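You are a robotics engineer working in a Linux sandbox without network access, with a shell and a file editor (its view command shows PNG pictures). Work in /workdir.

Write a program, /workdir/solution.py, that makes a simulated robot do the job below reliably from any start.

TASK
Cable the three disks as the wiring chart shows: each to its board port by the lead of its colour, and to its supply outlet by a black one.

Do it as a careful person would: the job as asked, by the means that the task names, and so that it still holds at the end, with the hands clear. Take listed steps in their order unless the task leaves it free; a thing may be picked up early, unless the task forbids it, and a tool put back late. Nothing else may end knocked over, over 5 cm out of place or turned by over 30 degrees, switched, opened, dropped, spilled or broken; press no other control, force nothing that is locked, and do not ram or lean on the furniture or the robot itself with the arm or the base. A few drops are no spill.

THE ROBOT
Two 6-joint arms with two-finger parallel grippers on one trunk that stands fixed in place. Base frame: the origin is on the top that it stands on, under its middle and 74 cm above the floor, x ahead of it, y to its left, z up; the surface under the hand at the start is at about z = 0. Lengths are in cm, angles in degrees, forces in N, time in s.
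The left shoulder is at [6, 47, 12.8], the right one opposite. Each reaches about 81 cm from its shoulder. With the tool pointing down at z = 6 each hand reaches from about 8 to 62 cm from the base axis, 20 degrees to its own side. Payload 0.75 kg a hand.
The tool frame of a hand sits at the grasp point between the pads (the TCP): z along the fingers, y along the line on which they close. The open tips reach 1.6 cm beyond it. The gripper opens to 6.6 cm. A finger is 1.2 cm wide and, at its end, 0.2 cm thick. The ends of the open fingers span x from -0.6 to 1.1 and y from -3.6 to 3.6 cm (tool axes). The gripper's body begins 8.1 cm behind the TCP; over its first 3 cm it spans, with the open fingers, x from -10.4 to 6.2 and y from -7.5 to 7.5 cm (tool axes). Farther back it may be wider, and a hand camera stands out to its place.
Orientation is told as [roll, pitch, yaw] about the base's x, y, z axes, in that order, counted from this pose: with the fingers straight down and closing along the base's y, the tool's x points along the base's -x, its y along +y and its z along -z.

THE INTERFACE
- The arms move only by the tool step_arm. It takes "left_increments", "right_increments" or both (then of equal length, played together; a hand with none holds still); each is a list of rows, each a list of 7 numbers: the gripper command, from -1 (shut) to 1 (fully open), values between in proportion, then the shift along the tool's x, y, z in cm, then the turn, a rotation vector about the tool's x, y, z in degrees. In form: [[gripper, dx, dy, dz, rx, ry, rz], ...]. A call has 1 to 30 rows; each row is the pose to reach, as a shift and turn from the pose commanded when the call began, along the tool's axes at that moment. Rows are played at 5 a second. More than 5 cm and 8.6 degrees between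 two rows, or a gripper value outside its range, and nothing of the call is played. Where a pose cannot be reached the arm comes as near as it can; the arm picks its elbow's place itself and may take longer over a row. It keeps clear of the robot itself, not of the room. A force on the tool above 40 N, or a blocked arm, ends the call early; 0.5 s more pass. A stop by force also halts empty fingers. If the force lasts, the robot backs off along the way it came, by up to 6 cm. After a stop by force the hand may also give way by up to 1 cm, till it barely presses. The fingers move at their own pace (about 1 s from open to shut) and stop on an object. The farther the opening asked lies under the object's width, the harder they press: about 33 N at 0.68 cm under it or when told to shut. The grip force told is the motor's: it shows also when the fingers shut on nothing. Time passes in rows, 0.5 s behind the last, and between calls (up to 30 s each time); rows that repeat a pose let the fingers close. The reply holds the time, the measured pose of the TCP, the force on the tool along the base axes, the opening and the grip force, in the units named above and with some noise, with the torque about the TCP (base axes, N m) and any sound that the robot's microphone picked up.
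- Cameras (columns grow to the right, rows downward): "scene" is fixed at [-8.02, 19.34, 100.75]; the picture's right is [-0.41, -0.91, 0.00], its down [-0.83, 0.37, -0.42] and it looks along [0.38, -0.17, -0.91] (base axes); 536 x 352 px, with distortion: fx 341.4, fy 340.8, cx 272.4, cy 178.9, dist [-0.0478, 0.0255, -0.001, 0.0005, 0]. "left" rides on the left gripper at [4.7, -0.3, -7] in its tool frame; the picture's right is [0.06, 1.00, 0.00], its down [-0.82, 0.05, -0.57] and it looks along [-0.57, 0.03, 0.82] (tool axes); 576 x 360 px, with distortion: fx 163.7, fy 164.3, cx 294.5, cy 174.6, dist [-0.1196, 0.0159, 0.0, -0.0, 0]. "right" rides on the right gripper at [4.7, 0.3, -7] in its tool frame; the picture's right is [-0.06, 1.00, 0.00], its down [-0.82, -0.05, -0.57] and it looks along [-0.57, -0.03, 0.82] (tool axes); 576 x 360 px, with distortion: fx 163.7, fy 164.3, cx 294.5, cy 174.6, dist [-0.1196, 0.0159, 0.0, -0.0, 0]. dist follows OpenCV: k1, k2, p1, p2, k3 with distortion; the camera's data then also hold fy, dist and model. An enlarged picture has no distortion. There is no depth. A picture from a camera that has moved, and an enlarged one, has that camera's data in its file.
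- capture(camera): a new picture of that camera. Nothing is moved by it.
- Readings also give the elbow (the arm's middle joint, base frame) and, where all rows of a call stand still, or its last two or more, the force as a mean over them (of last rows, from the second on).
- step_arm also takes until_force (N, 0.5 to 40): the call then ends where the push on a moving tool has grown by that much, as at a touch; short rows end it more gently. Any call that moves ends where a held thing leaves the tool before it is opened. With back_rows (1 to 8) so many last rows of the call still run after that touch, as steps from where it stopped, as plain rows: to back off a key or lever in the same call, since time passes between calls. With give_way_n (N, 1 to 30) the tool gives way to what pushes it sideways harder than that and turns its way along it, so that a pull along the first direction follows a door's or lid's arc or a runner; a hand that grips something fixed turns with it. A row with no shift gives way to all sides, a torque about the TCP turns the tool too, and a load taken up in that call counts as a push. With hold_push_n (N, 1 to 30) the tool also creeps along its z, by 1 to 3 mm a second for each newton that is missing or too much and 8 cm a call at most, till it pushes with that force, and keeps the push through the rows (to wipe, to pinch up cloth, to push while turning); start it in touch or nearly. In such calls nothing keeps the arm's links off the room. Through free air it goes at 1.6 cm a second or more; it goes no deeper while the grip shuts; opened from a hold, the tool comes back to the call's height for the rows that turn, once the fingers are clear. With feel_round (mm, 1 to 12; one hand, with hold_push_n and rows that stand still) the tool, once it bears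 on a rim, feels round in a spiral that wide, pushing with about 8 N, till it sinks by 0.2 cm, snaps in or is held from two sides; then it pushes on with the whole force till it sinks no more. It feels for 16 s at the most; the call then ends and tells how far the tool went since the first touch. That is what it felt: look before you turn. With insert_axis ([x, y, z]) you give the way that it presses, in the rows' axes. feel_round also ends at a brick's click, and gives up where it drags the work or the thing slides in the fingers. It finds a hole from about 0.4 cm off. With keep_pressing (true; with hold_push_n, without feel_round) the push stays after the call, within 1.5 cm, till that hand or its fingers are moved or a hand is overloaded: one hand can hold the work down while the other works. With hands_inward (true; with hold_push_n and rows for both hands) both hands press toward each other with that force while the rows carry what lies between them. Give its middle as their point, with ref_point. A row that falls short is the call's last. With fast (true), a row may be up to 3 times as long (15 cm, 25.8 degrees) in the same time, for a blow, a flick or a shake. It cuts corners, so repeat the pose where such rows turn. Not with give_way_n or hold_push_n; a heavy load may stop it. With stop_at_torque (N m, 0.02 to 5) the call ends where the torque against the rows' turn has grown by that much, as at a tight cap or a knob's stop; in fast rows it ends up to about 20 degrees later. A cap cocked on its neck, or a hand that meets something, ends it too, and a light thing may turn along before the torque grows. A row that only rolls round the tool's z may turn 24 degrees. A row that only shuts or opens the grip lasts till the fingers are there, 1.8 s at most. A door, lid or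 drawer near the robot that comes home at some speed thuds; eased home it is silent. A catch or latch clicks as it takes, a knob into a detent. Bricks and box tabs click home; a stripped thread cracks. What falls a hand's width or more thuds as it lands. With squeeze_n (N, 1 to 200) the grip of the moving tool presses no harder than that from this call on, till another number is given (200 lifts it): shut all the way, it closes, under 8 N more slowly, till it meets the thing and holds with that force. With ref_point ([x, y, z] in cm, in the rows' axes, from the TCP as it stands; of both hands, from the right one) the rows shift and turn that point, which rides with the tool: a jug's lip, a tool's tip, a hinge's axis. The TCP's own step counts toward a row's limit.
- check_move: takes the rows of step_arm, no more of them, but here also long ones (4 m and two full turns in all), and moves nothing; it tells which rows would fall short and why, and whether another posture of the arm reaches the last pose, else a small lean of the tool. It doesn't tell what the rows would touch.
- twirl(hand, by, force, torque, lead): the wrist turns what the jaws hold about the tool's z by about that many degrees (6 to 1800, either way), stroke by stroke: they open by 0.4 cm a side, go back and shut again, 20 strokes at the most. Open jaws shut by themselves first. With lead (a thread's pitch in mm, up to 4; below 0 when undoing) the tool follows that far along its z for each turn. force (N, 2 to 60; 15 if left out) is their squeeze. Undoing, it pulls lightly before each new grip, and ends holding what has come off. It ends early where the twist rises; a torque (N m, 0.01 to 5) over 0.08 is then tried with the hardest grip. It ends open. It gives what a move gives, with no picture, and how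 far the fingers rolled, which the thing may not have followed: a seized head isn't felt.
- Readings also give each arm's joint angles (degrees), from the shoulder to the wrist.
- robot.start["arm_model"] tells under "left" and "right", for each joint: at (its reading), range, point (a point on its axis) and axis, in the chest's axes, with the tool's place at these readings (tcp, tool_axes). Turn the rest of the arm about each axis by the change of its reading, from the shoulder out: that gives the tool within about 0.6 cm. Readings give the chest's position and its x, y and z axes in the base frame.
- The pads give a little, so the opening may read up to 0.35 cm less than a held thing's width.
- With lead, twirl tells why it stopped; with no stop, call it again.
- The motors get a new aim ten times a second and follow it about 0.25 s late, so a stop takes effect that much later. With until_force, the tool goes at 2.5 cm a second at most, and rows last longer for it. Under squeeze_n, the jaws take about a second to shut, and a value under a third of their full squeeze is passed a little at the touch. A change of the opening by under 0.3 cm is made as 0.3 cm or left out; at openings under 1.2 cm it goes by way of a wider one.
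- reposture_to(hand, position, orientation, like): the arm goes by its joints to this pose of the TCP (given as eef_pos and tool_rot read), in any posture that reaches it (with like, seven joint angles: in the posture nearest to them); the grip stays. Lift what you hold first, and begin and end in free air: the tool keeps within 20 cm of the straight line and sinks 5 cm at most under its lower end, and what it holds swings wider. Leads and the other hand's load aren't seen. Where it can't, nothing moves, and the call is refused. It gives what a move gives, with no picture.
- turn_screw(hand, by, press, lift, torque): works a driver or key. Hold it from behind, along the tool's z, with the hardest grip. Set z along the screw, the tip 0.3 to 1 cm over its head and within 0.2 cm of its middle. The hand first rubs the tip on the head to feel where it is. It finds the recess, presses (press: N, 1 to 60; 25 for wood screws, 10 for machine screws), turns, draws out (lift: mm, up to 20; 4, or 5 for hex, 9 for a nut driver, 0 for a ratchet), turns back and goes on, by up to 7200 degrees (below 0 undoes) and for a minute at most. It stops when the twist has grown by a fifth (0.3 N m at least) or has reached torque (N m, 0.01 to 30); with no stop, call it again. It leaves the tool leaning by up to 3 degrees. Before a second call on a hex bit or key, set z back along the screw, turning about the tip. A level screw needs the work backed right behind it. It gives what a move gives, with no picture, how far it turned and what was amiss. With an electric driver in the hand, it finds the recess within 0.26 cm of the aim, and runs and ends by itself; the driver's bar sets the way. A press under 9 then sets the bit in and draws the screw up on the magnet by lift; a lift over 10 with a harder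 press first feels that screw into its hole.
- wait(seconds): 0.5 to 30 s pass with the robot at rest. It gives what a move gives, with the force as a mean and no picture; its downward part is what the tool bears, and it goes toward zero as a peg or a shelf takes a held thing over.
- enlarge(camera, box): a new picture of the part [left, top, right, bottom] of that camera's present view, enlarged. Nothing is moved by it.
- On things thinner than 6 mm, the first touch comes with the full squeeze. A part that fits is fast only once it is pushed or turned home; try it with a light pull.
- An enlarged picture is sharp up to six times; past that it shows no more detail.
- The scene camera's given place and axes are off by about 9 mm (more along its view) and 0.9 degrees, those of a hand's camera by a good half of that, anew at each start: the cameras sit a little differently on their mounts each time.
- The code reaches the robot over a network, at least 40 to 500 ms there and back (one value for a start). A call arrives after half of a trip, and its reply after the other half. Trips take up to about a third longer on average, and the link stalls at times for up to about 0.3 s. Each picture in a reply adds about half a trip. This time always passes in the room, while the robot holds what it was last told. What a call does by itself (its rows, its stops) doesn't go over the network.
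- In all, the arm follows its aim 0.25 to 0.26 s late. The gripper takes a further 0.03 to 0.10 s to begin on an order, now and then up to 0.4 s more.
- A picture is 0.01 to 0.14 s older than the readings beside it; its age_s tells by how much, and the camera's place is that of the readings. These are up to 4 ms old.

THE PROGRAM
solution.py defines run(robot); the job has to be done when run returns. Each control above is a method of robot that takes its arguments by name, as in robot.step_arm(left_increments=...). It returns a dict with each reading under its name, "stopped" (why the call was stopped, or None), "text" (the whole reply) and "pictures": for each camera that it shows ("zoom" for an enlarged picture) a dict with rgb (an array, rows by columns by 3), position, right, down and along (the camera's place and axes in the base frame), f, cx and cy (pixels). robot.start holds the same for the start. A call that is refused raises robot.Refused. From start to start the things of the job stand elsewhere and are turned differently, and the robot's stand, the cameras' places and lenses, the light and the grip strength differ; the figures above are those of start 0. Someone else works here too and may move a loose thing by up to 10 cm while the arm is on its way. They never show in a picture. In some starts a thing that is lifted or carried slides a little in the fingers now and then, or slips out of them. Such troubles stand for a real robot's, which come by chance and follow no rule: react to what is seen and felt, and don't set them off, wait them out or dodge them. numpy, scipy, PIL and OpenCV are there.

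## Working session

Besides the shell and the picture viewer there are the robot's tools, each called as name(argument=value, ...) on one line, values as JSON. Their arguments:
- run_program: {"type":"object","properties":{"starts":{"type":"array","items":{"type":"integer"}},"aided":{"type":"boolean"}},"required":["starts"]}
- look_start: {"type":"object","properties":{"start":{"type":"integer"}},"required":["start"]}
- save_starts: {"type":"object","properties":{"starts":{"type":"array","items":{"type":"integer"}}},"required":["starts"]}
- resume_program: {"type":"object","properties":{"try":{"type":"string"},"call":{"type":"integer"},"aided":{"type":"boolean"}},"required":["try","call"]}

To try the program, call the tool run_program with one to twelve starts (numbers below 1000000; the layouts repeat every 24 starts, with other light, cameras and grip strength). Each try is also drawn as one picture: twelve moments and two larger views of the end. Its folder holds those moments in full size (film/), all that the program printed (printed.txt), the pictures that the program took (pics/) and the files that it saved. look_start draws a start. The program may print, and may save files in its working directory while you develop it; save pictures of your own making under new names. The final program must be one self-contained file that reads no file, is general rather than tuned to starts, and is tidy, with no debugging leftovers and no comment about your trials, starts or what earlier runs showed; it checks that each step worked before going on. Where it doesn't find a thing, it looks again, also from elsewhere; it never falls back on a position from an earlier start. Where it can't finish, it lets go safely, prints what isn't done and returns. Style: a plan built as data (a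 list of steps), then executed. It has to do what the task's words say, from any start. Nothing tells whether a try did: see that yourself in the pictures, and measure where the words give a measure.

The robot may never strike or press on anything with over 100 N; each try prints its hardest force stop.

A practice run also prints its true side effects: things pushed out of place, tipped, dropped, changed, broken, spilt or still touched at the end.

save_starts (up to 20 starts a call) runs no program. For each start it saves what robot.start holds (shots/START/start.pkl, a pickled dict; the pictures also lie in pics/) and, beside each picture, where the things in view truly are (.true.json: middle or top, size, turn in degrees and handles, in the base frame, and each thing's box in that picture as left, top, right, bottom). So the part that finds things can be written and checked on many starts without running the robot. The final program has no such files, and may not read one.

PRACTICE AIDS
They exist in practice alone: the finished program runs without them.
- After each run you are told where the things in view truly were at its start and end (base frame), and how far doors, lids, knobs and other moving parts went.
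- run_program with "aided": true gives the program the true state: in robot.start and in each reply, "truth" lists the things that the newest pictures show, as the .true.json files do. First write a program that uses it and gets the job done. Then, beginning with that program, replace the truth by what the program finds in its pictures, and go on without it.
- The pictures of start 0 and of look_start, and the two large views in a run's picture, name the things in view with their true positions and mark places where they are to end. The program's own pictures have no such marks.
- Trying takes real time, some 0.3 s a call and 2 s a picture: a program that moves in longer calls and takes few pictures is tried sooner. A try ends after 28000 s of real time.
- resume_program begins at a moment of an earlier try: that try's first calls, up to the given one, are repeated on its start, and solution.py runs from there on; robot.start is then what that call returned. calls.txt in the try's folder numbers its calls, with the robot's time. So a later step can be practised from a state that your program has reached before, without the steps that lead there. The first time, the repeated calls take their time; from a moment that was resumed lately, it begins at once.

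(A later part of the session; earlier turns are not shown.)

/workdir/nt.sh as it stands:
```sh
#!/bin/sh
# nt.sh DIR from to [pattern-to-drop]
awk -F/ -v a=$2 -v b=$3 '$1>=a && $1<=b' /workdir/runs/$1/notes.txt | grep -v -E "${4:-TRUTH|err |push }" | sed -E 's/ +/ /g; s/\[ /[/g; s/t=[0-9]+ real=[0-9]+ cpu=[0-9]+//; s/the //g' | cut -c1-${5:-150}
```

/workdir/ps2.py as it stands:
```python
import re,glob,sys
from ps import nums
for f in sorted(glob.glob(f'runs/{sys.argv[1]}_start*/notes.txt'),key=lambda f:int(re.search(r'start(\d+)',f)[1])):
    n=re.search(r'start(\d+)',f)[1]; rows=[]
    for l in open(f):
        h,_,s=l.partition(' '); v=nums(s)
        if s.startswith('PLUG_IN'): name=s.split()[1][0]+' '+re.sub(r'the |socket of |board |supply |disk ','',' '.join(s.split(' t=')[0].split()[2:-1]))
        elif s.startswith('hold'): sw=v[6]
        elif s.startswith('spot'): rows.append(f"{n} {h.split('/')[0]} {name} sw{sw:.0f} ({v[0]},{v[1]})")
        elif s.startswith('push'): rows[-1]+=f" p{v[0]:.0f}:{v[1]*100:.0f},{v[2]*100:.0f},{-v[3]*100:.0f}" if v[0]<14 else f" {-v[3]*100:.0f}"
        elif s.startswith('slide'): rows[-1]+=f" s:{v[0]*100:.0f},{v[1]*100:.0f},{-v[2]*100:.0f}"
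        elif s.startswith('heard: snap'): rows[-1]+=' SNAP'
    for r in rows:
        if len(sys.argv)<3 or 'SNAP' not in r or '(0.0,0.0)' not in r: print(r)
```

run_program(starts=[0,1,2,3,5,9,10,12,14,16,17,21], aided=true)

```text
start 0: the program ran to its end; ended at 1447 s after 620 calls; force stops 0; side effects: none; picture: runs/036_start0/film.png
truly, at the start (base frame, cm): red data lead middle [11.9, 16.0, 0.2]; red data plug middle [11.5, 6.5, 0.4], turned 102.0 degrees; red data plug middle [16.2, 7.5, 0.4], turned 102.0 degrees; black power lead middle [15.4, -26.2, 0.3]; black power plug middle [12.4, -17.1, 0.4], turned -86.0 degrees; black power plug middle [17.2, -16.8, 0.6], turned -86.0 degrees; yellow data lead middle [33.0, 27.6, 0.2]; yellow data plug middle [27.8, 19.7, 0.4], turned 71.0 degrees; yellow data plug middle [32.3, 18.1, 0.4], turned 71.0 degrees; black power lead middle [35.9, -38.6, 0.3]; black power plug middle [30.0, -31.2, 0.4], turned -66.0 degrees; black power plug middle [34.3, -29.2, 0.6], turned -66.0 degrees; blue data lead middle [42.3, 29.7, 0.2]; blue data plug middle [38.9, 21.8, 0.4], turned 96.0 degrees; blue data plug middle [43.7, 21.0, 0.4], turned 71.0 degrees; black power lead middle [43.3, -35.7, 0.3]
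truly, at the end (base frame, cm): red data lead middle [38.2, 10.3, 14.7]; red data plug middle [43.5, 7.1, 12.8], turned 2.0 degrees; red data plug middle [34.6, 7.6, 3.4], turned 180.0 degrees; black power lead middle [37.9, -3.4, 18.6]; black power plug middle [43.4, 4.0, 12.8], turned -180.0 degrees; black power plug middle [32.4, -9.6, 8.8], turned 1.0 degrees; yellow data lead middle [40.7, 2.3, 12.8]; yellow data plug middle [34.5, 3.1, 3.4], turned 0.0 degrees; yellow data plug middle [43.4, -3.3, 12.8], turned -179.0 degrees; black power lead middle [37.8, -14.0, 16.5]; black power plug middle [43.4, -17.0, 12.8], turned -180.0 degrees; black power plug middle [32.4, -18.6, 8.8], turned 0.0 degrees; blue data lead middle [40.4, -4.7, 13.3]; blue data plug middle [34.5, -1.4, 3.4], turned -1.0 degrees; blue data plug middle [43.4, -13.8, 12.8], turned -179.0 degrees; black power lead middle [37.5, -10.9, 17.3]
1447 END t=1447 real=1785 cpu=52 {'snap': 12, 'pop': 0}

start 1: the program ran to its end; ended at 1365 s after 623 calls; force stops 0; side effects: none; picture: runs/036_start1/film.png
truly, at the start (base frame, cm): red data lead middle [25.0, 29.5, 0.2]; red data plug middle [24.0, 21.3, 0.4], turned 113.0 degrees; red data plug middle [28.8, 21.1, 0.4], turned 89.0 degrees; black power lead middle [23.6, -38.5, 0.3]; black power plug middle [17.2, -31.5, 0.4], turned -62.0 degrees; black power plug middle [21.4, -29.2, 0.6], turned -62.0 degrees; yellow data lead middle [33.7, 28.6, 0.3]; yellow data plug middle [33.8, 19.2, 0.4], turned 101.0 degrees; yellow data plug middle [38.4, 20.6, 0.4], turned 84.0 degrees; black power lead middle [32.4, -36.9, 0.3]; black power plug middle [30.0, -27.6, 0.4], turned -90.0 degrees; black power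 plug middle [34.8, -27.8, 0.6], turned -92.0 degrees; blue data lead middle [39.3, 23.2, 0.2]; blue data plug middle [38.7, 13.7, 0.4], turned 100.0 degrees; blue data plug middle [43.4, 14.6, 0.4], turned 101.0 degrees; black power lead middle [40.3, -41.8, 0.3]
truly, at the end (base frame, cm): red data lead middle [38.6, 6.4, 14.0]; red data plug middle [40.6, 5.8, 12.8], turned -2.0 degrees; red data plug middle [31.7, 6.4, 3.4], turned 178.0 degrees; black power lead middle [33.4, -8.4, 16.1]; black power plug middle [40.2, -7.9, 12.8], turned 179.0 degrees; black power plug middle [29.1, -15.2, 8.8], turned -2.0 degrees; yellow data lead middle [37.3, 0.5, 8.5]; yellow data plug middle [31.6, 1.9, 3.5], turned -2.0 degrees; yellow data plug middle [40.3, -4.7, 12.8], turned 180.0 degrees; black power lead middle [34.1, -15.3, 16.0]; black power plug middle [39.9, -18.4, 12.8], turned 179.0 degrees; black power plug middle [28.9, -19.7, 8.8], turned -1.0 degrees; blue data lead middle [33.9, -9.5, 14.8]; blue data plug middle [40.0, -15.2, 12.8], turned 179.0 degrees; blue data plug middle [31.5, -2.6, 3.4], turned -3.0 degrees; black power lead middle [33.9, -3.3, 18.1]
1365 END t=1365 real=1764 cpu=70 {'snap': 12, 'pop': 0}

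start 2: the program ran to its end; ended at 1660 s after 651 calls; force stops 0; side effects: none; picture: runs/036_start2/film.png
truly, at the start (base frame, cm): red data lead middle [13.5, 26.8, 0.2]; red data plug middle [15.9, 17.6, 0.4], turned 119.0 degrees; red data plug middle [20.1, 19.9, 0.4], turned 119.0 degrees; black power lead middle [24.0, -39.3, 0.3]; black power plug middle [18.9, -31.3, 0.4], turned -70.0 degrees; black power plug middle [23.4, -29.7, 0.6], turned -71.0 degrees; yellow data lead middle [35.1, 26.4, 0.2]; yellow data plug middle [32.0, 17.3, 0.4], turned 86.0 degrees; yellow data plug middle [36.8, 17.0, 0.4], turned 86.0 degrees; black power lead middle [31.7, -37.3, 0.3]; black power plug middle [31.4, -27.7, 0.4], turned -102.0 degrees; black power plug middle [36.1, -29.0, 0.6], turned -104.0 degrees; blue data lead middle [44.7, 27.7, 0.2]; blue data plug middle [40.4, 19.2, 0.4], turned 78.0 degrees; blue data plug middle [45.1, 18.2, 0.4], turned 78.0 degrees; black power lead middle [49.7, -39.3, 0.3]
truly, at the end (base frame, cm): red data lead middle [32.3, 7.3, 14.5]; red data plug middle [38.1, 5.9, 12.9], turned -5.0 degrees; red data plug middle [29.3, 7.2, 3.4], turned 174.0 degrees; black power lead middle [29.2, -7.8, 16.0]; black power plug middle [36.6, -7.7, 12.8], turned 173.0 degrees; black power plug middle [24.9, -14.2, 8.8], turned -5.0 degrees; yellow data lead middle [34.8, 1.3, 12.4]; yellow data plug middle [28.8, 2.7, 3.4], turned -6.0 degrees; yellow data plug middle [36.9, -4.5, 12.8], turned 175.0 degrees; black power lead middle [29.7, -15.2, 17.1]; black power plug middle [35.6, -18.2, 12.8], turned 174.0 degrees; black power plug middle [24.5, -18.7, 8.9], turned -4.0 degrees; blue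 data lead middle [34.1, -5.4, 13.5]; blue data plug middle [28.4, -1.7, 3.4], turned -7.0 degrees; blue data plug middle [35.9, -15.0, 12.8], turned 175.0 degrees; black power lead middle [30.9, -3.0, 18.5]
556 black lead from power disk 3 to supply outlet 3: left arm can't reach
594 black lead from power disk 3 to supply outlet 3: left arm can't reach
1549 inspect: right arm hasn't followed
1660 END t=1660 real=1959 cpu=62 {'snap': 12, 'pop': 0}

start 3: the program ran to its end; ended at 1817 s after 695 calls; force stops 0; side effects: none; picture: runs/036_start3/film.png
truly, at the start (base frame, cm): red data lead middle [17.9, 26.1, 0.2]; red data plug middle [17.3, 16.6, 0.4], turned 101.0 degrees; red data plug middle [22.0, 17.5, 0.4], turned 101.0 degrees; black power lead middle [17.2, -26.4, 0.3]; black power plug middle [12.6, -18.0, 0.4], turned -76.0 degrees; black power plug middle [17.3, -16.9, 0.6], turned -76.0 degrees; yellow data lead middle [35.6, 22.7, 0.2]; yellow data plug middle [32.1, 14.1, 0.4], turned 84.0 degrees; yellow data plug middle [36.8, 13.1, 0.4], turned 75.0 degrees; black power lead middle [33.0, -37.0, 0.3]; black power plug middle [31.2, -27.6, 0.4], turned -94.0 degrees; black power plug middle [36.0, -27.9, 0.6], turned -94.0 degrees; blue data lead middle [40.9, 27.7, 0.2]; blue data plug middle [38.6, 18.4, 0.4], turned 91.0 degrees; blue data plug middle [43.4, 18.5, 0.4], turned 91.0 degrees; black power lead middle [44.2, -42.3, 0.3]
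truly, at the end (base frame, cm): red data lead middle [36.5, 6.5, 13.9]; red data plug middle [33.0, 5.4, 3.4], turned 177.0 degrees; red data plug middle [41.8, 4.6, 12.8], turned -3.0 degrees; black power lead middle [37.6, -7.5, 15.3]; black power plug middle [41.7, 1.4, 12.8], turned 177.0 degrees; black power plug middle [30.2, -11.7, 8.8], turned 178.0 degrees; yellow data lead middle [39.0, -0.6, 12.1]; yellow data plug middle [32.8, 0.9, 3.4], turned -2.0 degrees; yellow data plug middle [41.3, -5.9, 12.8], turned 179.0 degrees; black power lead middle [35.4, -16.3, 15.0]; black power plug middle [40.8, -19.5, 12.8], turned 178.0 degrees; black power plug middle [29.8, -20.7, 8.8], turned -2.0 degrees; blue data lead middle [38.3, -7.6, 13.1]; blue data plug middle [32.7, -3.6, 3.4], turned -4.0 degrees; blue data plug middle [40.9, -16.3, 12.8], turned 178.0 degrees; black power lead middle [34.1, -9.8, 15.0]
1269 black lead from power disk 1 to supply outlet 1: plug isn't where it was
1817 END t=1817 real=2170 cpu=101 {'snap': 12, 'pop': 0}

start 5: the program ran to its end; ended at 1512 s after 699 calls; force stops 1, the hardest at 56 N; side effects: none; picture: runs/036_start5/film.png
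truly, at the start (base frame, cm): red data lead middle [-5.4, 18.4, 0.2]; red data plug middle [-2.2, 9.4, 0.4], turned 124.0 degrees; red data plug middle [1.8, 12.1, 0.4], turned 124.0 degrees; black power lead middle [-1.9, -29.0, 0.3]; black power plug middle [0.9, -19.9, 0.4], turned -121.0 degrees; yellow data lead middle [23.4, 28.5, 0.2]; yellow data plug middle [20.5, 19.8, 0.4], turned 95.0 degrees; yellow data plug middle [25.3, 19.1, 0.4], turned 81.0 degrees; black power lead middle [20.5, -39.4, 0.3]; black power plug middle [19.8, -29.9, 0.4], turned -100.0 degrees; black power plug middle [24.5, -30.8, 0.6], turned -100.0 degrees; blue data lead middle [31.5, 27.1, 0.2]; blue data plug middle [29.8, 17.7, 0.4], turned 94.0 degrees; blue data plug middle [34.6, 18.1, 0.4], turned 94.0 degrees; black power lead middle [33.1, -36.6, 0.3]; black power plug middle [32.1, -27.2, 0.4], turned -98.0 degrees
truly, at the end (base frame, cm): red data lead middle [24.8, 8.0, 13.5]; red data plug middle [21.3, 6.1, 3.5], turned -174.0 degrees; red data plug middle [30.2, 6.5, 12.8], turned 5.0 degrees; black power lead middle [24.4, -8.6, 15.5]; black power plug middle [31.4, -7.1, 12.8], turned -175.0 degrees; black power plug middle [21.2, -15.7, 8.9], turned 5.0 degrees; yellow data lead middle [27.7, 2.1, 12.7]; yellow data plug middle [21.7, 1.7, 3.4], turned 5.0 degrees; yellow data plug middle [31.1, -3.9, 12.9], turned -174.0 degrees; black power lead middle [27.1, -21.2, 18.9]; black power plug middle [32.4, -17.6, 12.8], turned 6.0 degrees; black power plug middle [21.7, -20.1, 8.8], turned -174.0 degrees; blue data lead middle [26.8, -7.4, 14.6]; blue data plug middle [32.1, -14.4, 12.8], turned -174.0 degrees; blue data plug middle [22.1, -2.8, 3.4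], turned 4.0 degrees; black power lead middle [27.8, -5.8, 16.1]
464 black lead from power disk 3 to supply outlet 3: stopped in row 1 (right hand): force on tool passed its limit at 56 N (readings are from after stop);
598 black lead from power disk 3 to supply outlet 3: left arm hasn't followed
606 get_in_step: reposture_to was refused: it found no way there; nothing moved
827 black lead from power disk 2 to supply outlet 2: left arm hasn't followed
834 get_in_step: reposture_to was refused: it found no way there; nothing moved
1512 END t=1512 real=1953 cpu=87 {'snap': 12, 'pop': 0}

start 9: the program ran to its end; ended at 1359 s after 610 calls; force stops 0; side effects: none; picture: runs/036_start9/film.png
truly, at the start (base frame, cm): red data lead middle [11.5, 28.4, 0.2]; red data plug middle [11.8, 18.9, 0.4], turned 107.0 degrees; red data plug middle [16.4, 20.2, 0.4], turned 107.0 degrees; black power lead middle [5.4, -18.1, 0.3]; black power plug middle [5.7, -8.6, 0.4], turned -106.0 degrees; black power plug middle [10.3, -9.9, 0.6], turned -107.0 degrees; yellow data lead middle [29.2, 30.2, 0.4]; yellow data plug middle [23.5, 22.1, 0.4], turned 168.0 degrees; yellow data plug middle [28.5, 21.0, 0.4], turned 104.0 degrees; black power lead middle [25.3, -33.0, 0.3]; black power plug middle [25.8, -23.5, 0.4], turned -108.0 degrees; black power plug middle [30.4, -25.0, 0.6], turned -108.0 degrees; blue data lead middle [36.4, 31.3, 0.3]; blue data plug middle [39.8, 22.4, 0.4], turned 130.0 degrees; blue data plug middle [43.9, 25.1, 0.4], turned 171.0 degrees; black power lead middle [37.2, -33.9, 0.3]
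truly, at the end (base frame, cm): red data lead middle [30.9, 10.0, 15.8]; red data plug middle [36.7, 12.2, 12.8], turned 7.0 degrees; red data plug middle [27.7, 11.4, 3.5], turned -172.0 degrees; black power lead middle [34.2, 0.6, 15.2]; black power plug middle [37.1, 9.0, 12.8], turned -173.0 degrees; black power plug middle [27.9, -5.8, 8.9], turned 8.0 degrees; yellow data lead middle [32.2, 5.7, 13.9]; yellow data plug middle [37.9, 1.8, 12.8], turned 7.0 degrees; yellow data plug middle [28.4, 7.0, 3.4], turned -174.0 degrees; black power lead middle [33.3, -10.1, 17.5]; black power plug middle [39.6, -11.8, 12.8], turned -173.0 degrees; black power plug middle [29.0, -14.7, 8.9], turned 8.0 degrees; blue data lead middle [32.3, -3.8, 14.7]; blue data plug middle [39.3, -8.7, 12.8], turned -172.0 degrees; blue data plug middle [28.9, 2.6, 3.4], turned 6.0 degrees; black power lead middle [32.2, -5.8, 19.2]
1359 END t=1359 real=1790 cpu=64 {'snap': 12, 'pop': 0}

start 10: the program ran to its end; ended at 1405 s after 616 calls; force stops 0; side effects: none; picture: runs/036_start10/film.png
truly, at the start (base frame, cm): red data lead middle [24.5, 26.9, 0.3]; red data plug middle [17.6, 20.3, 0.4], turned 15.0 degrees; red data plug middle [21.7, 17.8, 0.4], turned 55.0 degrees; black power lead middle [10.0, -28.9, 0.3]; black power plug middle [10.1, -19.4, 0.4], turned -105.0 degrees; black power plug middle [14.7, -20.6, 0.6], turned -105.0 degrees; yellow data lead middle [30.1, 27.0, 0.3]; yellow data plug middle [29.5, 17.5, 0.4], turned 106.0 degrees; yellow data plug middle [34.2, 18.5, 0.4], turned 139.0 degrees; black power lead middle [25.4, -36.7, 0.3]; black power plug middle [23.7, -27.3, 0.4], turned -95.0 degrees; black power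 plug middle [28.5, -27.7, 0.6], turned -95.0 degrees; blue data lead middle [48.8, 19.5, 0.2]; blue data plug middle [49.4, 10.0, 0.4], turned 108.0 degrees; blue data plug middle [53.9, 11.5, 0.4], turned 108.0 degrees; black power lead middle [44.3, -42.5, 0.3]
truly, at the end (base frame, cm): red data lead middle [38.5, 9.0, 14.4]; red data plug middle [41.4, 7.7, 12.8], turned 178.0 degrees; red data plug middle [32.4, 8.2, 3.5], turned 0.0 degrees; black power lead middle [34.5, -8.0, 16.1]; black power plug middle [41.1, -6.0, 12.8], turned 0.0 degrees; black power plug middle [30.2, -13.5, 8.8], turned -180.0 degrees; yellow data lead middle [34.8, -0.4, 15.6]; yellow data plug middle [41.2, -2.8, 12.8], turned -180.0 degrees; yellow data plug middle [32.4, 3.7, 3.4], turned -1.0 degrees; black power lead middle [35.3, -13.3, 15.5]; black power plug middle [41.0, -16.5, 12.8], turned 179.0 degrees; black power plug middle [30.1, -18.0, 8.8], turned 0.0 degrees; blue data lead middle [34.7, -8.4, 13.8]; blue data plug middle [41.1, -13.3, 12.8], turned -179.0 degrees; blue data plug middle [32.4, -0.8, 3.4], turned -2.0 degrees; black power lead middle [34.5, -1.6, 18.0]
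1405 END t=1405 real=1802 cpu=58 {'snap': 12, 'pop': 0}

start 12: the program ran to its end; ended at 1637 s after 698 calls; force stops 2, the hardest at 45 N; side effects: none; picture: runs/036_start12/film.png
truly, at the start (base frame, cm): red data lead middle [25.9, 27.8, 0.4]; red data plug middle [22.2, 18.8, 0.4], turned -58.0 degrees; red data plug middle [26.8, 18.6, 0.4], turned 91.0 degrees; black power lead middle [22.3, -40.2, 0.3]; black power plug middle [23.0, -30.7, 0.4], turned -109.0 degrees; black power plug middle [27.6, -32.3, 0.6], turned -109.0 degrees; yellow data lead middle [31.9, 27.8, 0.4]; yellow data plug middle [31.7, 18.7, 0.4], turned 105.0 degrees; yellow data plug middle [36.5, 19.1, 0.4], turned 143.0 degrees; black power lead middle [32.8, -36.8, 0.3]; black power plug middle [30.6, -27.6, 0.4], turned -90.0 degrees; black power plug middle [35.0, -27.6, 0.6], turned -95.0 degrees; blue data lead middle [41.1, 23.7, 0.2]; blue data plug middle [41.6, 14.2, 0.4], turned 108.0 degrees; blue data plug middle [46.2, 15.7, 0.4], turned 108.0 degrees; black power lead middle [39.8, -38.5, 0.4]
truly, at the end (base frame, cm): red data lead middle [35.6, 4.8, 8.7]; red data plug middle [41.8, 5.7, 12.8], turned -177.0 degrees; red data plug middle [32.9, 5.4, 3.4], turned 6.0 degrees; black power lead middle [36.1, -4.4, 18.3]; black power plug middle [42.1, 2.5, 12.8], turned -176.0 degrees; black power plug middle [32.2, -11.9, 8.8], turned 5.0 degrees; yellow data lead middle [36.2, -4.2, 14.2]; yellow data plug middle [42.6, -4.8, 12.8], turned -174.0 degrees; yellow data plug middle [33.3, 0.9, 3.4], turned 4.0 degrees; black power lead middle [37.5, -15.9, 16.1]; black power plug middle [43.6, -18.5, 12.8], turned -176.0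 degrees; black power plug middle [32.8, -20.9, 8.9], turned 5.0 degrees; blue data lead middle [36.8, -10.0, 15.0]; blue data plug middle [43.4, -15.3, 12.8], turned -174.0 degrees; blue data plug middle [33.6, -3.6, 3.4], turned 4.0 degrees; black power lead middle [36.0, -9.3, 16.1]
1011 black lead from power disk 1 to supply outlet 1: stopped in row 3 (right hand): force on tool passed its limit at 44 N (readings are from after stop);
1058 black lead from power disk 1 to supply outlet 1: stopped in row 4 (right hand): force on tool passed its limit at 45 N (readings are from after stop);
1637 END t=1637 real=1990 cpu=62 {'snap': 12, 'pop': 0}

start 14: the program ran to its end; ended at 1563 s after 650 calls; force stops 0; side effects: none; picture: runs/036_start14/film.png
truly, at the start (base frame, cm): red data lead middle [6.2, 25.5, 0.2]; red data plug middle [5.1, 16.0, 0.4], turned 98.0 degrees; red data plug middle [9.9, 16.7, 0.4], turned 98.0 degrees; black power lead middle [9.8, -27.8, 0.3]; black power plug middle [11.3, -18.4, 0.4], turned -114.0 degrees; black power plug middle [15.7, -20.3, 0.6], turned -114.0 degrees; yellow data lead middle [24.1, 30.4, 0.2]; yellow data plug middle [22.1, 21.1, 0.4], turned 93.0 degrees; yellow data plug middle [26.9, 21.3, 0.4], turned 93.0 degrees; black power lead middle [28.2, -36.1, 0.3]; black power plug middle [25.7, -26.9, 0.4], turned -89.0 degrees; black power plug middle [30.5, -26.8, 0.6], turned -89.0 degrees; blue data lead middle [36.8, 34.6, 0.2]; blue data plug middle [32.8, 26.5, 0.4], turned 90.0 degrees; blue data plug middle [37.5, 25.9, 0.4], turned 68.0 degrees; black power lead middle [40.8, -31.3, 0.3]
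truly, at the end (base frame, cm): red data lead middle [31.6, 9.2, 13.7]; red data plug middle [27.1, 12.9, 3.4], turned -178.0 degrees; red data plug middle [36.0, 12.9, 12.8], turned 3.0 degrees; black power lead middle [29.3, 4.1, 17.5]; black power plug middle [36.2, 9.7, 12.8], turned -178.0 degrees; black power plug middle [25.8, -4.4, 8.8], turned 4.0 degrees; yellow data lead middle [32.7, 6.4, 12.7]; yellow data plug middle [27.3, 8.4, 3.4], turned -176.0 degrees; yellow data plug middle [36.5, 2.4, 12.8], turned 3.0 degrees; black power lead middle [30.0, -4.2, 19.1]; black power plug middle [36.6, -0.8, 12.8], turned -177.0 degrees; black power plug middle [26.0, -8.9, 8.9], turned 4.0 degrees; blue data lead middle [33.7, 1.1, 13.5]; blue data plug middle [27.5, 3.9, 3.5], turned 2.0 degrees; blue data plug middle [37.0, -8.0, 12.8], turned -177.0 degrees; black power lead middle [31.1, -8.5, 15.8]
1109 black lead from power disk 1 to supply outlet 1: left arm can't get at hanging plug
1563 END t=1563 real=1972 cpu=71 {'snap': 12, 'pop': 0}

start 16: the program ran to its end; ended at 2104 s after 925 calls; force stops 0; side effects: none; picture: runs/036_start16/film.png
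truly, at the start (base frame, cm): red data lead middle [14.9, 6.6, 0.2]; red data plug middle [17.1, -2.7, 0.4], turned 118.0 degrees; red data plug middle [21.4, -0.4, 0.4], turned 118.0 degrees; black power lead middle [19.9, -59.4, 0.3]; black power plug middle [21.2, -50.0, 0.4], turned -112.0 degrees; black power plug middle [25.6, -51.8, 0.6], turned -112.0 degrees; yellow data lead middle [36.2, 4.3, 0.2]; yellow data plug middle [31.9, -4.3, 0.4], turned 78.0 degrees; yellow data plug middle [36.6, -5.3, 0.4], turned 78.0 degrees; black power lead middle [33.6, -58.7, 0.3]; black power plug middle [31.5, -49.4, 0.4], turned -92.0 degrees; black power plug middle [36.3, -49.6, 0.6], turned -92.0 degrees; blue data lead middle [53.8, 2.7, 0.2]; blue data plug middle [51.4, -6.5, 0.4], turned 90.0 degrees; blue data plug middle [56.2, -6.5, 0.4], turned 90.0 degrees; black power lead middle [43.1, -60.0, 0.3]
truly, at the end (base frame, cm): red data lead middle [29.2, -11.0, 12.8]; red data plug middle [25.6, -14.0, 3.5], turned 8.0 degrees; red data plug middle [34.4, -13.2, 12.8], turned -172.0 degrees; black power lead middle [30.3, -31.0, 17.8]; black power plug middle [36.2, -26.7, 12.9], turned -173.0 degrees; black power plug middle [26.4, -35.8, 8.8], turned 8.0 degrees; yellow data lead middle [29.8, -20.8, 13.2]; yellow data plug middle [35.7, -23.5, 12.9], turned 9.0 degrees; yellow data plug middle [26.2, -18.5, 3.4], turned -172.0 degrees; black power lead middle [31.5, -35.0, 15.3]; black power plug middle [37.6, -37.2, 12.8], turned -172.0 degrees; black power plug middle [27.0, -40.3, 8.9], turned 9.0 degrees; blue data lead middle [32.8, -25.5, 13.4]; blue data plug middle [37.3, -34.0, 12.8], turned 8.0 degrees; blue data plug middle [26.8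, -22.9, 3.4], turned -172.0 degrees; black power lead middle [30.1, -24.1, 16.8]
1769 red lead from data disk 1 to board port 1: stopped in row 21 (left hand): held thing left tool; commanded pose is now measured one
1772 check_hold: left hand has no good hold of plug
1772 check_grip: left hand has no good hold of plug
2104 ENOUGH
2104 END t=2104 real=2772 cpu=101 {'snap': 12}

start 17: the program ran to its end; ended at 1358 s after 605 calls; force stops 0; side effects: none; picture: runs/036_start17/film.png
truly, at the start (base frame, cm): red data lead middle [21.9, 23.8, 0.2]; red data plug middle [17.3, 15.4, 0.4], turned 76.0 degrees; red data plug middle [21.9, 14.3, 0.4], turned 76.0 degrees; black power lead middle [21.0, -36.9, 0.3]; black power plug middle [14.8, -29.6, 0.4], turned -64.0 degrees; black power plug middle [19.2, -27.5, 0.6], turned -64.0 degrees; yellow data lead middle [28.9, 24.5, 0.2]; yellow data plug middle [26.6, 15.2, 0.4], turned 91.0 degrees; yellow data plug middle [31.4, 15.3, 0.4], turned 91.0 degrees; black power lead middle [39.6, -39.4, 0.6]; black power plug middle [31.4, -34.7, 0.4], turned -43.0 degrees; black power plug middle [34.8, -31.0, 0.6], turned -47.0 degrees; blue data lead middle [42.8, 23.2, 0.2]; blue data plug middle [44.1, 13.7, 0.4], turned 112.0 degrees; blue data plug middle [48.5, 15.6, 0.4], turned 112.0 degrees; black power lead middle [43.6, -39.1, 0.3]
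truly, at the end (base frame, cm): red data lead middle [38.1, 6.1, 14.5]; red data plug middle [44.1, 5.9, 12.8], turned 3.0 degrees; red data plug middle [35.2, 5.9, 3.4], turned -178.0 degrees; black power lead middle [39.3, -15.6, 15.8]; black power plug middle [45.2, -18.3, 12.8], turned -177.0 degrees; black power plug middle [34.4, -20.4, 8.8], turned 3.0 degrees; yellow data lead middle [38.3, -1.4, 15.6]; yellow data plug middle [44.6, -4.6, 12.8], turned -176.0 degrees; yellow data plug middle [35.4, 1.4, 3.4], turned 2.0 degrees; black power lead middle [38.5, -12.1, 17.5]; black power plug middle [44.7, -7.8, 12.8], turned -177.0 degrees; black power plug middle [34.2, -15.9, 8.8], turned 2.0 degrees; blue data lead middle [38.5, -9.8, 14.3]; blue data plug middle [45.1, -15.1, 12.8], turned -177.0 degrees; blue data plug middle [35.6, -3.1, 3.4], turned 2.0 degrees; black power lead middle [38.4, -3.3, 18.3]
1358 END t=1358 real=1771 cpu=58 {'snap': 12, 'pop': 0}

start 21: the program ran to its end; ended at 1765 s after 743 calls; force stops 0; side effects: none; picture: runs/036_start21/film.png
truly, at the start (base frame, cm): red data lead middle [22.3, 28.7, 0.2]; red data plug middle [19.2, 19.6, 0.4], turned 92.0 degrees; red data plug middle [24.0, 20.0, 0.4], turned 77.0 degrees; black power lead middle [23.8, -37.1, 0.3]; black power plug middle [21.2, -28.0, 0.4], turned -89.0 degrees; black power plug middle [26.0, -27.9, 0.6], turned -89.0 degrees; yellow data lead middle [30.3, 24.8, 0.2]; yellow data plug middle [30.0, 15.3, 0.4], turned 103.0 degrees; yellow data plug middle [34.7, 16.4, 0.4], turned 103.0 degrees; black power lead middle [31.4, -40.6, 0.3]; black power plug middle [31.2, -31.1, 0.4], turned -104.0 degrees; black power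 plug middle [35.9, -32.2, 0.6], turned -104.0 degrees; blue data lead middle [49.0, 13.8, 0.2]; blue data plug middle [42.3, 7.1, 0.4], turned 60.0 degrees; blue data plug middle [46.4, 4.7, 0.4], turned 60.0 degrees; black power lead middle [49.8, -31.5, 0.3]
truly, at the end (base frame, cm): red data lead middle [28.2, 5.7, 9.4]; red data plug middle [26.5, 5.9, 3.5], turned -179.0 degrees; red data plug middle [35.3, 5.7, 12.8], turned 1.0 degrees; black power lead middle [28.9, -17.8, 17.4]; black power plug middle [35.8, -18.4, 12.8], turned -178.0 degrees; black power plug middle [24.8, -20.2, 8.8], turned 1.0 degrees; yellow data lead middle [32.2, 2.0, 13.6]; yellow data plug middle [35.6, -4.7, 12.8], turned -178.0 degrees; yellow data plug middle [26.6, 1.5, 3.4], turned 0.0 degrees; black power lead middle [28.5, -8.6, 15.4]; black power plug middle [35.6, -8.0, 12.8], turned -179.0 degrees; black power plug middle [24.8, -15.7, 8.8], turned 1.0 degrees; blue data lead middle [32.8, -7.8, 12.6]; blue data plug middle [26.7, -3.0, 3.4], turned -1.0 degrees; blue data plug middle [35.7, -15.2, 12.8], turned -179.0 degrees; black power lead middle [31.2, -5.6, 16.8]
1261 black lead from power disk 1 to supply outlet 1: left hand has no good hold of plug
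1263 check_hold: left hand has no good hold of plug
1263 check_grip: left hand has no good hold of plug
1267 get_in_step: reposture_to was refused: it found no way there; nothing moved
1337 black lead from power disk 1 to supply outlet 1: plug isn't where it was
1765 END t=1765 real=2181 cpu=107 {'snap': 12, 'pop': 0}
```

```bash
cd /workdir && cp -r src src_036 && ls runs | tail -13 | tr '\n' ' ' && python3 ps2.py 036 x; echo; echo "--- 5"; ./nt.sh 036_start5 445 470 "TRUTH" 170; ./nt.sh 036_start5 585 612 "TRUTH" 190; echo "--- 12"; ./nt.sh 036_start12 995 1105 "TRUTH|RESYNC" 170
```

```text
035_start9 036_start0 036_start1 036_start10 036_start12 036_start14 036_start16 036_start17 036_start2 036_start21 036_start3 036_start5 036_start9 16 1151 r power 2 sw0 (0.0,0.0) p4:-3,24,69 p13:-5,23,69
16 1167 r power 2 sw-0 (-0.1,0.0) p4:-4,-1,62 p13:-4,-3,59
16 1180 r power 2 sw2 (0.0,0.9) p4:-5,-90,60 s:-1,-93,60 s:-0,-90,60 s:7,-72,58 s:12,-52,59 s:10,-38,60 s:10,-15,56 s:3,3,57 p13:1,5,57
16 1206 r power 2 sw1 (0.1,0.0) p4:1,-0,62 p13:0,-1,62
16 1219 r power 2 sw-0 (-0.35,0.6) p4:-48,-64,36 s:-15,-68,24 s:-5,-68,24 s:6,-66,21 s:9,-36,14 s:12,-23,6 s:10,5,-3 p13:9,4,-3 -3 -2 -3 -9
16 1252 r power 2 sw-25 (0.35,0.6) p4:40,-56,70 s:33,-52,69 s:2,-32,67 s:-9,-23,65 s:-9,-22,64 s:-8,-12,61 s:-10,6,47 p13:-12,3,42 37 15 SNAP 2

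--- 5
454/205/49 SCAN  [('blat', 0.8, 0.0, 25.0, -31.0), ('blaw', 0.67, 0.0, 20.0, -30.0), ('blat', 0.75, 0.0, 37.0, -28.0), ('blaw', 0.83, 0.0, 33.0, -27.0), ('blat', 0.87, 0.
454/205/49 PICK right supply outlet 3 49 
458/207/50 close in 0.99 [0. 0.03 0. 1.49 -0.92 0.17]
461/209/51 close in 1.0 [-0.1 0. 0. -0.14 -0.02 -1.33]
463/211/51 at grasp [0.03 0.05 -0.12 0.26 -0.06 -0.14] [-0.7 -11.2 24.5]
464/212/51 ASTRAY [('l', array([12., -22., 105., -0., 88., 12.]), array([0., -0., -0., -0., -0., 0.])), ('r', array([24., -11., 152., 33., 33., 99.]), array([0., -1., -0.
464/212/51 !! black lead from power socket of disk 3 to supply outlet 3: stopped in row 1 (right hand): force on tool passed its limit at 56 N (readings are from after st
469/216/51 RESYNC left False [11. -20. 85. 0. 105. 12.] [-0. -1. 0. 0. -0. 0.]
586/262/61 at grasp [-0.01 -0.04 -0.06 0.04 0.17 0.02] [3. 11.6 -5.1]
588/263/61 against giver [-0.11 -0.22 -0.04 -0.1 1.13 -0.19] 1.47
596/267/62 hold 1.47 0.97 [-0.08 -0.01 -0.11 -0.11 -0.27 0.45] [0.12 0.01 -1.12]
596/268/62 TAKE right power socket of disk 3 62 
598/269/62 ASTRAY [('l', array([91., 21., 39., -163., -63., 158.]), array([14., -23., 59., 40., 90., -39.])), ('r', array([12., -22., 105., 0., 88., 12.]), array([0., -0., -0., -0., -0., 0.]
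598/269/62 !! black lead from power socket of disk 3 to supply outlet 3: left arm hasn't followed
600/272/63 hold 1.47 0.98 [-0. 0. -0.01 -0.1 0.04 -0.06] [0.12 0.01 -1.11]
604/274/63 RESYNC right False [12. -20. 85. -0. 105. 12.] [-0. -2. 1. 0. -0. -1.]
606/276/63 TAKE right power socket of disk 3 63 
606/276/63 RESYNC left False [105. -2. 98. -123. 27. 120.] [0. 0. -0. 0. -0. -0.]
606/276/63 !! get_in_step: reposture_to was refused: it found no way there; nothing moved
611/277/63 RESYNC left False [102. 19. 43. -14. 60. 9.] [-0. 1. -2. 0. 1. -1.]
612/278/63 meeting [-1.86 -18. 11. ] -90.0 [100.87 18.61 43.04 -10.86 59.33 10.73]
--- 12
1001/437/100 SCAN  [('blat', 0.67, 0.25, 25.0, -31.0), ('blaw', 0.75, 0.3, 23.0, -31.0)]
1001/437/100 PICK right supply outlet 1 100 
1005/439/101 close in 0.98 [-0.17 0.08 -0.06 0.87 -0.13 0.74]
1008/441/102 close in 0.95 [-0.09 0. -0.07 0.09 -0.32 -0.48]
1011/443/102 ASTRAY [('l', array([12., -22., 105., 0., 88., 12.]), array([0., 0., -0., 0., 0., 0.])), ('r', array([19., -9., 151., 37., 36., 85.]), array([-2., -2., -1., 
1011/443/102 !! black lead from power socket of disk 1 to supply outlet 1: stopped in row 3 (right hand): force on tool passed its limit at 44 N (readings are from after 
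1045/459/105 SCAN  [('blat', 0.7, 0.23, 25.0, -32.0), ('blaw', 0.69, 0.35, 23.0, -31.0)]
1045/459/105 PICK right supply outlet 1 105 
1050/461/106 close in 0.97 [-0.23 0.1 0.02 0.83 0.46 -0.32]
1052/463/107 close in 0.96 [-0.09 -0. 0.01 -0.06 -0.82 -0.51]
1055/465/108 close in 0.95 [-0.15 -0.05 -0.1 0.33 -0.14 0.46]
1058/467/108 ASTRAY [('l', array([12., -22., 105., 0., 88., 12.]), array([-0., 0., -0., 0., 0., 0.])), ('r', array([18., -9., 151., 36., 36., 85.]), array([-0., -2., -0.,
1058/467/108 !! black lead from power socket of disk 1 to supply outlet 1: stopped in row 4 (right hand): force on tool passed its limit at 45 N (readings are from after 
1090/483/111 SCAN  [('blat', 0.74, 0.18, 25.0, -32.0), ('blaw', 0.71, 0.25, 23.0, -30.0)]
1090/483/111 DRAG right power socket of disk 1 111 
```

```bash
cd /workdir && echo "--- 16"; ./nt.sh 036_start16 1660 1800 "RESYNC|err |push " 200 | sed 's/\(bla\|yel\|blu\):[^ ]* *//g'; echo "--- 21"; ./nt.sh 036_start21 1215 1345 "TRUTH|RESYNC" 130; echo "--- 2"; ./nt.sh 036_start2 535 600 "TRUTH|RESYNC" 130; ./nt.sh 036_start2 1545 1552 "TRUTH" 200
```

```text
--- 16
1662/746/171 close in 0.97 [0.03 0.06 0.15 -4.27 -0.13 -0.05]
1664/748/172 close in 1.0 [-0.01 -0. -0. 0.01 0.16 0.18]
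1667/750/172 at grasp [0.1 0.04 -0.03 0.14 0. 0.23] [2.7 25.9 -2.2]
1669/752/173 hold 1.47 1.0 [0.05 0. -0.05 -0.14 0.1 -0.1 ] [-0. 0. -2.03]
1683/758/173 TRUTH red:-13,15,23.2 red:-4,25,1.5 
1683/758/173 HAND_OVER left board port 1 173 
1683/759/174 hold 1.47 0.99 [-0.03 0. 0.01 0.1 0.68 0.46] [0.04 -0. -2.04]
1695/762/175 hold 1.49 1.0 [-0.02 -0.03 0.01 0.48 0.42 -0.44] [0.08 0.01 -2.05]
1695/762/175 handing [9.99 -15.75 34.36] [-0.42 0.87 -0.25] [74.41 -15.01 81.63 10.9 99.92 142.47]
1708/765/176 close in 0.8 [-0.05 -0.25 -0.11 -0.34 -2.6 -0.63]
1711/767/177 close in 0.8 [0.15 0.08 0.26 -0.09 0.59 -0.3 ]
1715/769/177 at grasp [0. 0.03 -0.01 -0.09 -0.35 0.09] [0.4 16. -4.4]
1716/770/177 against giver [0.09 -0.22 0.19 -0.3 -2. -0.94] 1.47
1726/774/178 hold 1.47 0.95 [-0.04 -0.01 -0.07 0.01 -0.39 0.69] [-0. 0.01 -1.27]
1726/775/178 TRUTH red:-18,14,34.4 red:-16,6,7.2 
1726/775/178 TAKE right data socket of disk 1 178 
1737/777/178 meeting [11.45 -6. 17. ] -90.0 [79.23 -3.36 60.5 10.74 63.07 -10.92]
1750/782/180 hanging 0.62 [0.78 -1.28 -1.06] [0.09 -0.01 -1. ] 0.96
1754/784/181 close in 1.0 [0.03 0.03 -0.03 -0.04 0.57 0.36]
1757/786/182 close in 1.0 [0.02 0.02 -0.06 0.25 0.16 0.32]
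1760/788/182 at grasp [0.02 0.13 0.01 -0.13 0.04 0.34] [-3.1 -10.4 -2.1]
1762/790/183 hold 1.47 1.0 [-0.02 -0.01 -0.09 0.21 -0.06 -0.16] [-0.29 0. -1.86]
1762/791/183 TRUTH red:-14,28,47.6 red:-14,21,15.9 
1762/791/183 PLUG_IN right data socket of disk 1 183 
1769/792/183 ASTRAY [('l', array([53., -11., 108., 5., 25., -7.]), array([5., 2., -9., 3., 8., -1.])), ('r', array([67., -3., 98., 133., -61., -104.]), array([1., -0., 7., -19., 14., 16.]))]
1769/792/183 !! red lead from data socket of disk 1 to board port 1: stopped in row 21 (left hand): held thing left tool; commanded pose is now measured one
1769/793/183 TRUTH red:7,14,35.2 red:10,16,27.1 
1772/795/184 hold 1.47 1.0 [-0. 0. -0. -0.05 0.05 -0.3 ] [-0.29 0. -1.86]
1772/795/184 !! check_hold: left hand has no good hold of plug
1772/795/184 !! check_grip: left hand has no good hold of plug
1782/799/184 HAND_OVER left data socket of disk 1 184 
1782/800/185 hold 1.47 1.0 [-0. -0. -0. 0.02 -0. -0.11] [-0.29 0. -1.86]
1796/804/186 hold 1.47 0.97 [0.05 0.02 -0.01 -0.55 1.48 -0.03] [-0.28 -0. -1.86]
1796/804/186 handing [7.89 2.44 37.82] [-0.62 0.53 0.58] [63.2 8.31 79.41 -105.27 -78.1 -83.8 ]
--- 21
1226/531/126 hanging 0.62 [-2.59 -1.75 1.02] [-0.79 -0.31 -0.54] -28.56
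1254/536/127 close in 0.96 [-0.09 0.02 -0.03 0.1 -0.52 -1.02]
1257/538/128 close in 0.93 [0.05 -0.02 -0.02 0.14 0.14 0.12]
1259/540/128 at grasp [0.39 -0.23 -2.09 -0.24 -0.3 -0.13] [4.9 -14.6 -2.1]
1261/541/128 !! black lead from power socket of disk 1 to supply outlet 1: left hand has no good hold of plug
1263/543/128 !! check_hold: left hand has no good hold of plug
1263/543/128 !! check_grip: left hand has no good hold of plug
1263/544/129 hold 1.48 0.94 [0.05 0.01 -0.06 0.14 -4.22 -0.08] [-0.46 0. -1.92]
1267/546/129 !! get_in_step: reposture_to was refused: it found no way there; nothing moved
1275/548/129 TAKE left power socket of disk 1 129 
1278/549/129 meeting [9.37 6. 17. ] 90.0 [85.14 4.21 70.84 -168.81 -23.13 -11.18]
1298/555/131 hanging 0.4 [6.33 5.39 -5.1 ] [0.24 -0.2 -0.95] -20.7
1316/558/132 hanging 0.21 [-1.51 7.92 6.04] [-0.38 -0.72 -0.58] -62.32
1316/558/132 hanging 0.23 [-5.66 5.43 4.32] [-0.1 -0.99 0.06] 56.53
1325/560/133 hanging 0.27 [8.55 5.38 4.75] [-0.78 -0.08 -0.62] 58.69
1325/560/133 hanging 0.16 [-6.66 -1.24 -14. ] [0.18 -0.66 -0.73] 71.86
1337/562/134 close in 0.12 [0.44 0.86 -1.95 0.54 -0.13 0.31]
1337/562/134 !! black lead from power socket of disk 1 to supply outlet 1: plug isn't where it was
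1339/565/135 hold 1.48 0.71 [-0.45 -0.06 0.15 -0.66 1.74 -0.49] [0.05 0.09 -2.07]
--- 2
542/221/54 hold 1.5 0.91 [-0.02 0.02 -0.01 -0.27 -1.22 0.42] [-0.2 -0. -2.27]
542/221/54 handing [6.72 -4.7 38.28] [-0.35 0.76 0.55] [65.8 -21.42 116.35 83.36 49.19 91.06]
556/224/55 close in 0.9 [0.04 -0.03 -0.15 0.1 7.24 -0.09]
556/224/55 !! black lead from power socket of disk 3 to supply outlet 3: left arm can't reach
559/227/56 hold 1.5 0.93 [0.01 -0. -0.01 0.02 0.03 0.28] [-0.2 -0. -2.26]
577/231/56 HAND_OVER left supply outlet 3 56 
577/232/57 hold 1.5 0.9 [-0. -0. 0. 0.06 0.04 0.06] [-0.2 -0. -2.26]
580/234/58 hold 1.5 0.9 [-0.01 0. 0. -0.09 -0.06 -0.02] [-0.2 -0. -2.27]
580/234/58 handing [6.83 -4.65 38.26] [-0.34 0.75 0.57] [65.99 -21.57 117.33 85.61 48.56 88.3 ]
594/237/59 close in 0.87 [0.02 -0.1 -0.16 -0.16 7.21 0.07]
594/237/59 !! black lead from power socket of disk 3 to supply outlet 3: left arm can't reach
597/240/60 hold 1.5 0.88 [-0. 0. 0. 0. 0.01 0.04] [-0.19 -0. -2.27]
1549/605/133 ASTRAY [('l', array([12., -22., 105., 0., 88., 12.]), array([-0., -0., 0., -0., 0., -0.])), ('r', array([27., -35., 136., -142., -37., 134.]), array([24., 12., -9., 42., 38., -21.]))]
1549/605/133 !! inspect: right arm hasn't followed
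1549/605/133 RESYNC right False [51. -24. 127. -99. 1. 112.] [0. 0. -0. -1. -0. 1.]
```

```bash
cd /workdir && ls && cat build.sh && wc -l src/*.py && diff -rq src src_036
```

```text
__pycache__
armfit.py
ba0.py
ba1.pkl
ba1.py
ba2.pkl
ba2.py
build.sh
cal_all.pkl
chk.py
dev.py
e1.py
e10.py
e11.py
e2.py
e3.py
e4.py
e5.py
e6.py
e7.py
e8.py
e9.py
ed.py
ff.py
geo.py
holds.pkl
l4.sh
layouts.pkl
lg.sh
lib0.py
mont.py
nt.sh
pics
ps.py
ps2.py
pv.py
runs
s1.txt
s2.txt
shots
sim.py
sim2.py
sn.sh
solution.py
sp.py
src
src_024
src_025
src_029
src_030
src_034
src_036
start0
t1.py
t10.py
t11.py
t12.py
t13.py
t14.py
t15.py
t16.py
t17.py
t18.py
t19.py
t2.py
t20.py
t21.py
t22.py
t23.py
t24.py
t25.py
t26.py
t27.py
t28.py
t29.py
t3.py
t30.py
t31.py
t32.py
t33.py
t34.py
t35.py
t4.py
t40.py
t41.py
t42.py
t43.py
t44.py
t45.py
t5.py
t6.py
t7.py
t8.py
t9.py
traym.py
v
vw.py
wd.py
x1.py
x10.py
x11.py
x2.py
x3.py
x4.py
x5.py
x6.py
x7.py
x8.py
x9.py
xc.py
xlib.py
#!/bin/sh
# build.sh [experiment.py]: concatenates the sources (and an experiment that overrides run) to solution.py
cd /workdir; cat src/[0-9][0-9]_*.py "$@" > solution.py; python3 -m py_compile solution.py
   172 src/10_geometry.py
   188 src/20_picture.py
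    99 src/30_tray.py
   245 src/40_plug.py
    64 src/45_chart.py
   189 src/50_arm.py
   150 src/55_room.py
   172 src/60_body.py
   142 src/65_survey.py
   145 src/70_lead.py
   411 src/75_taking.py
   219 src/80_plugging.py
   105 src/90_plan.py
   130 src/95_job.py
  2431 total
```

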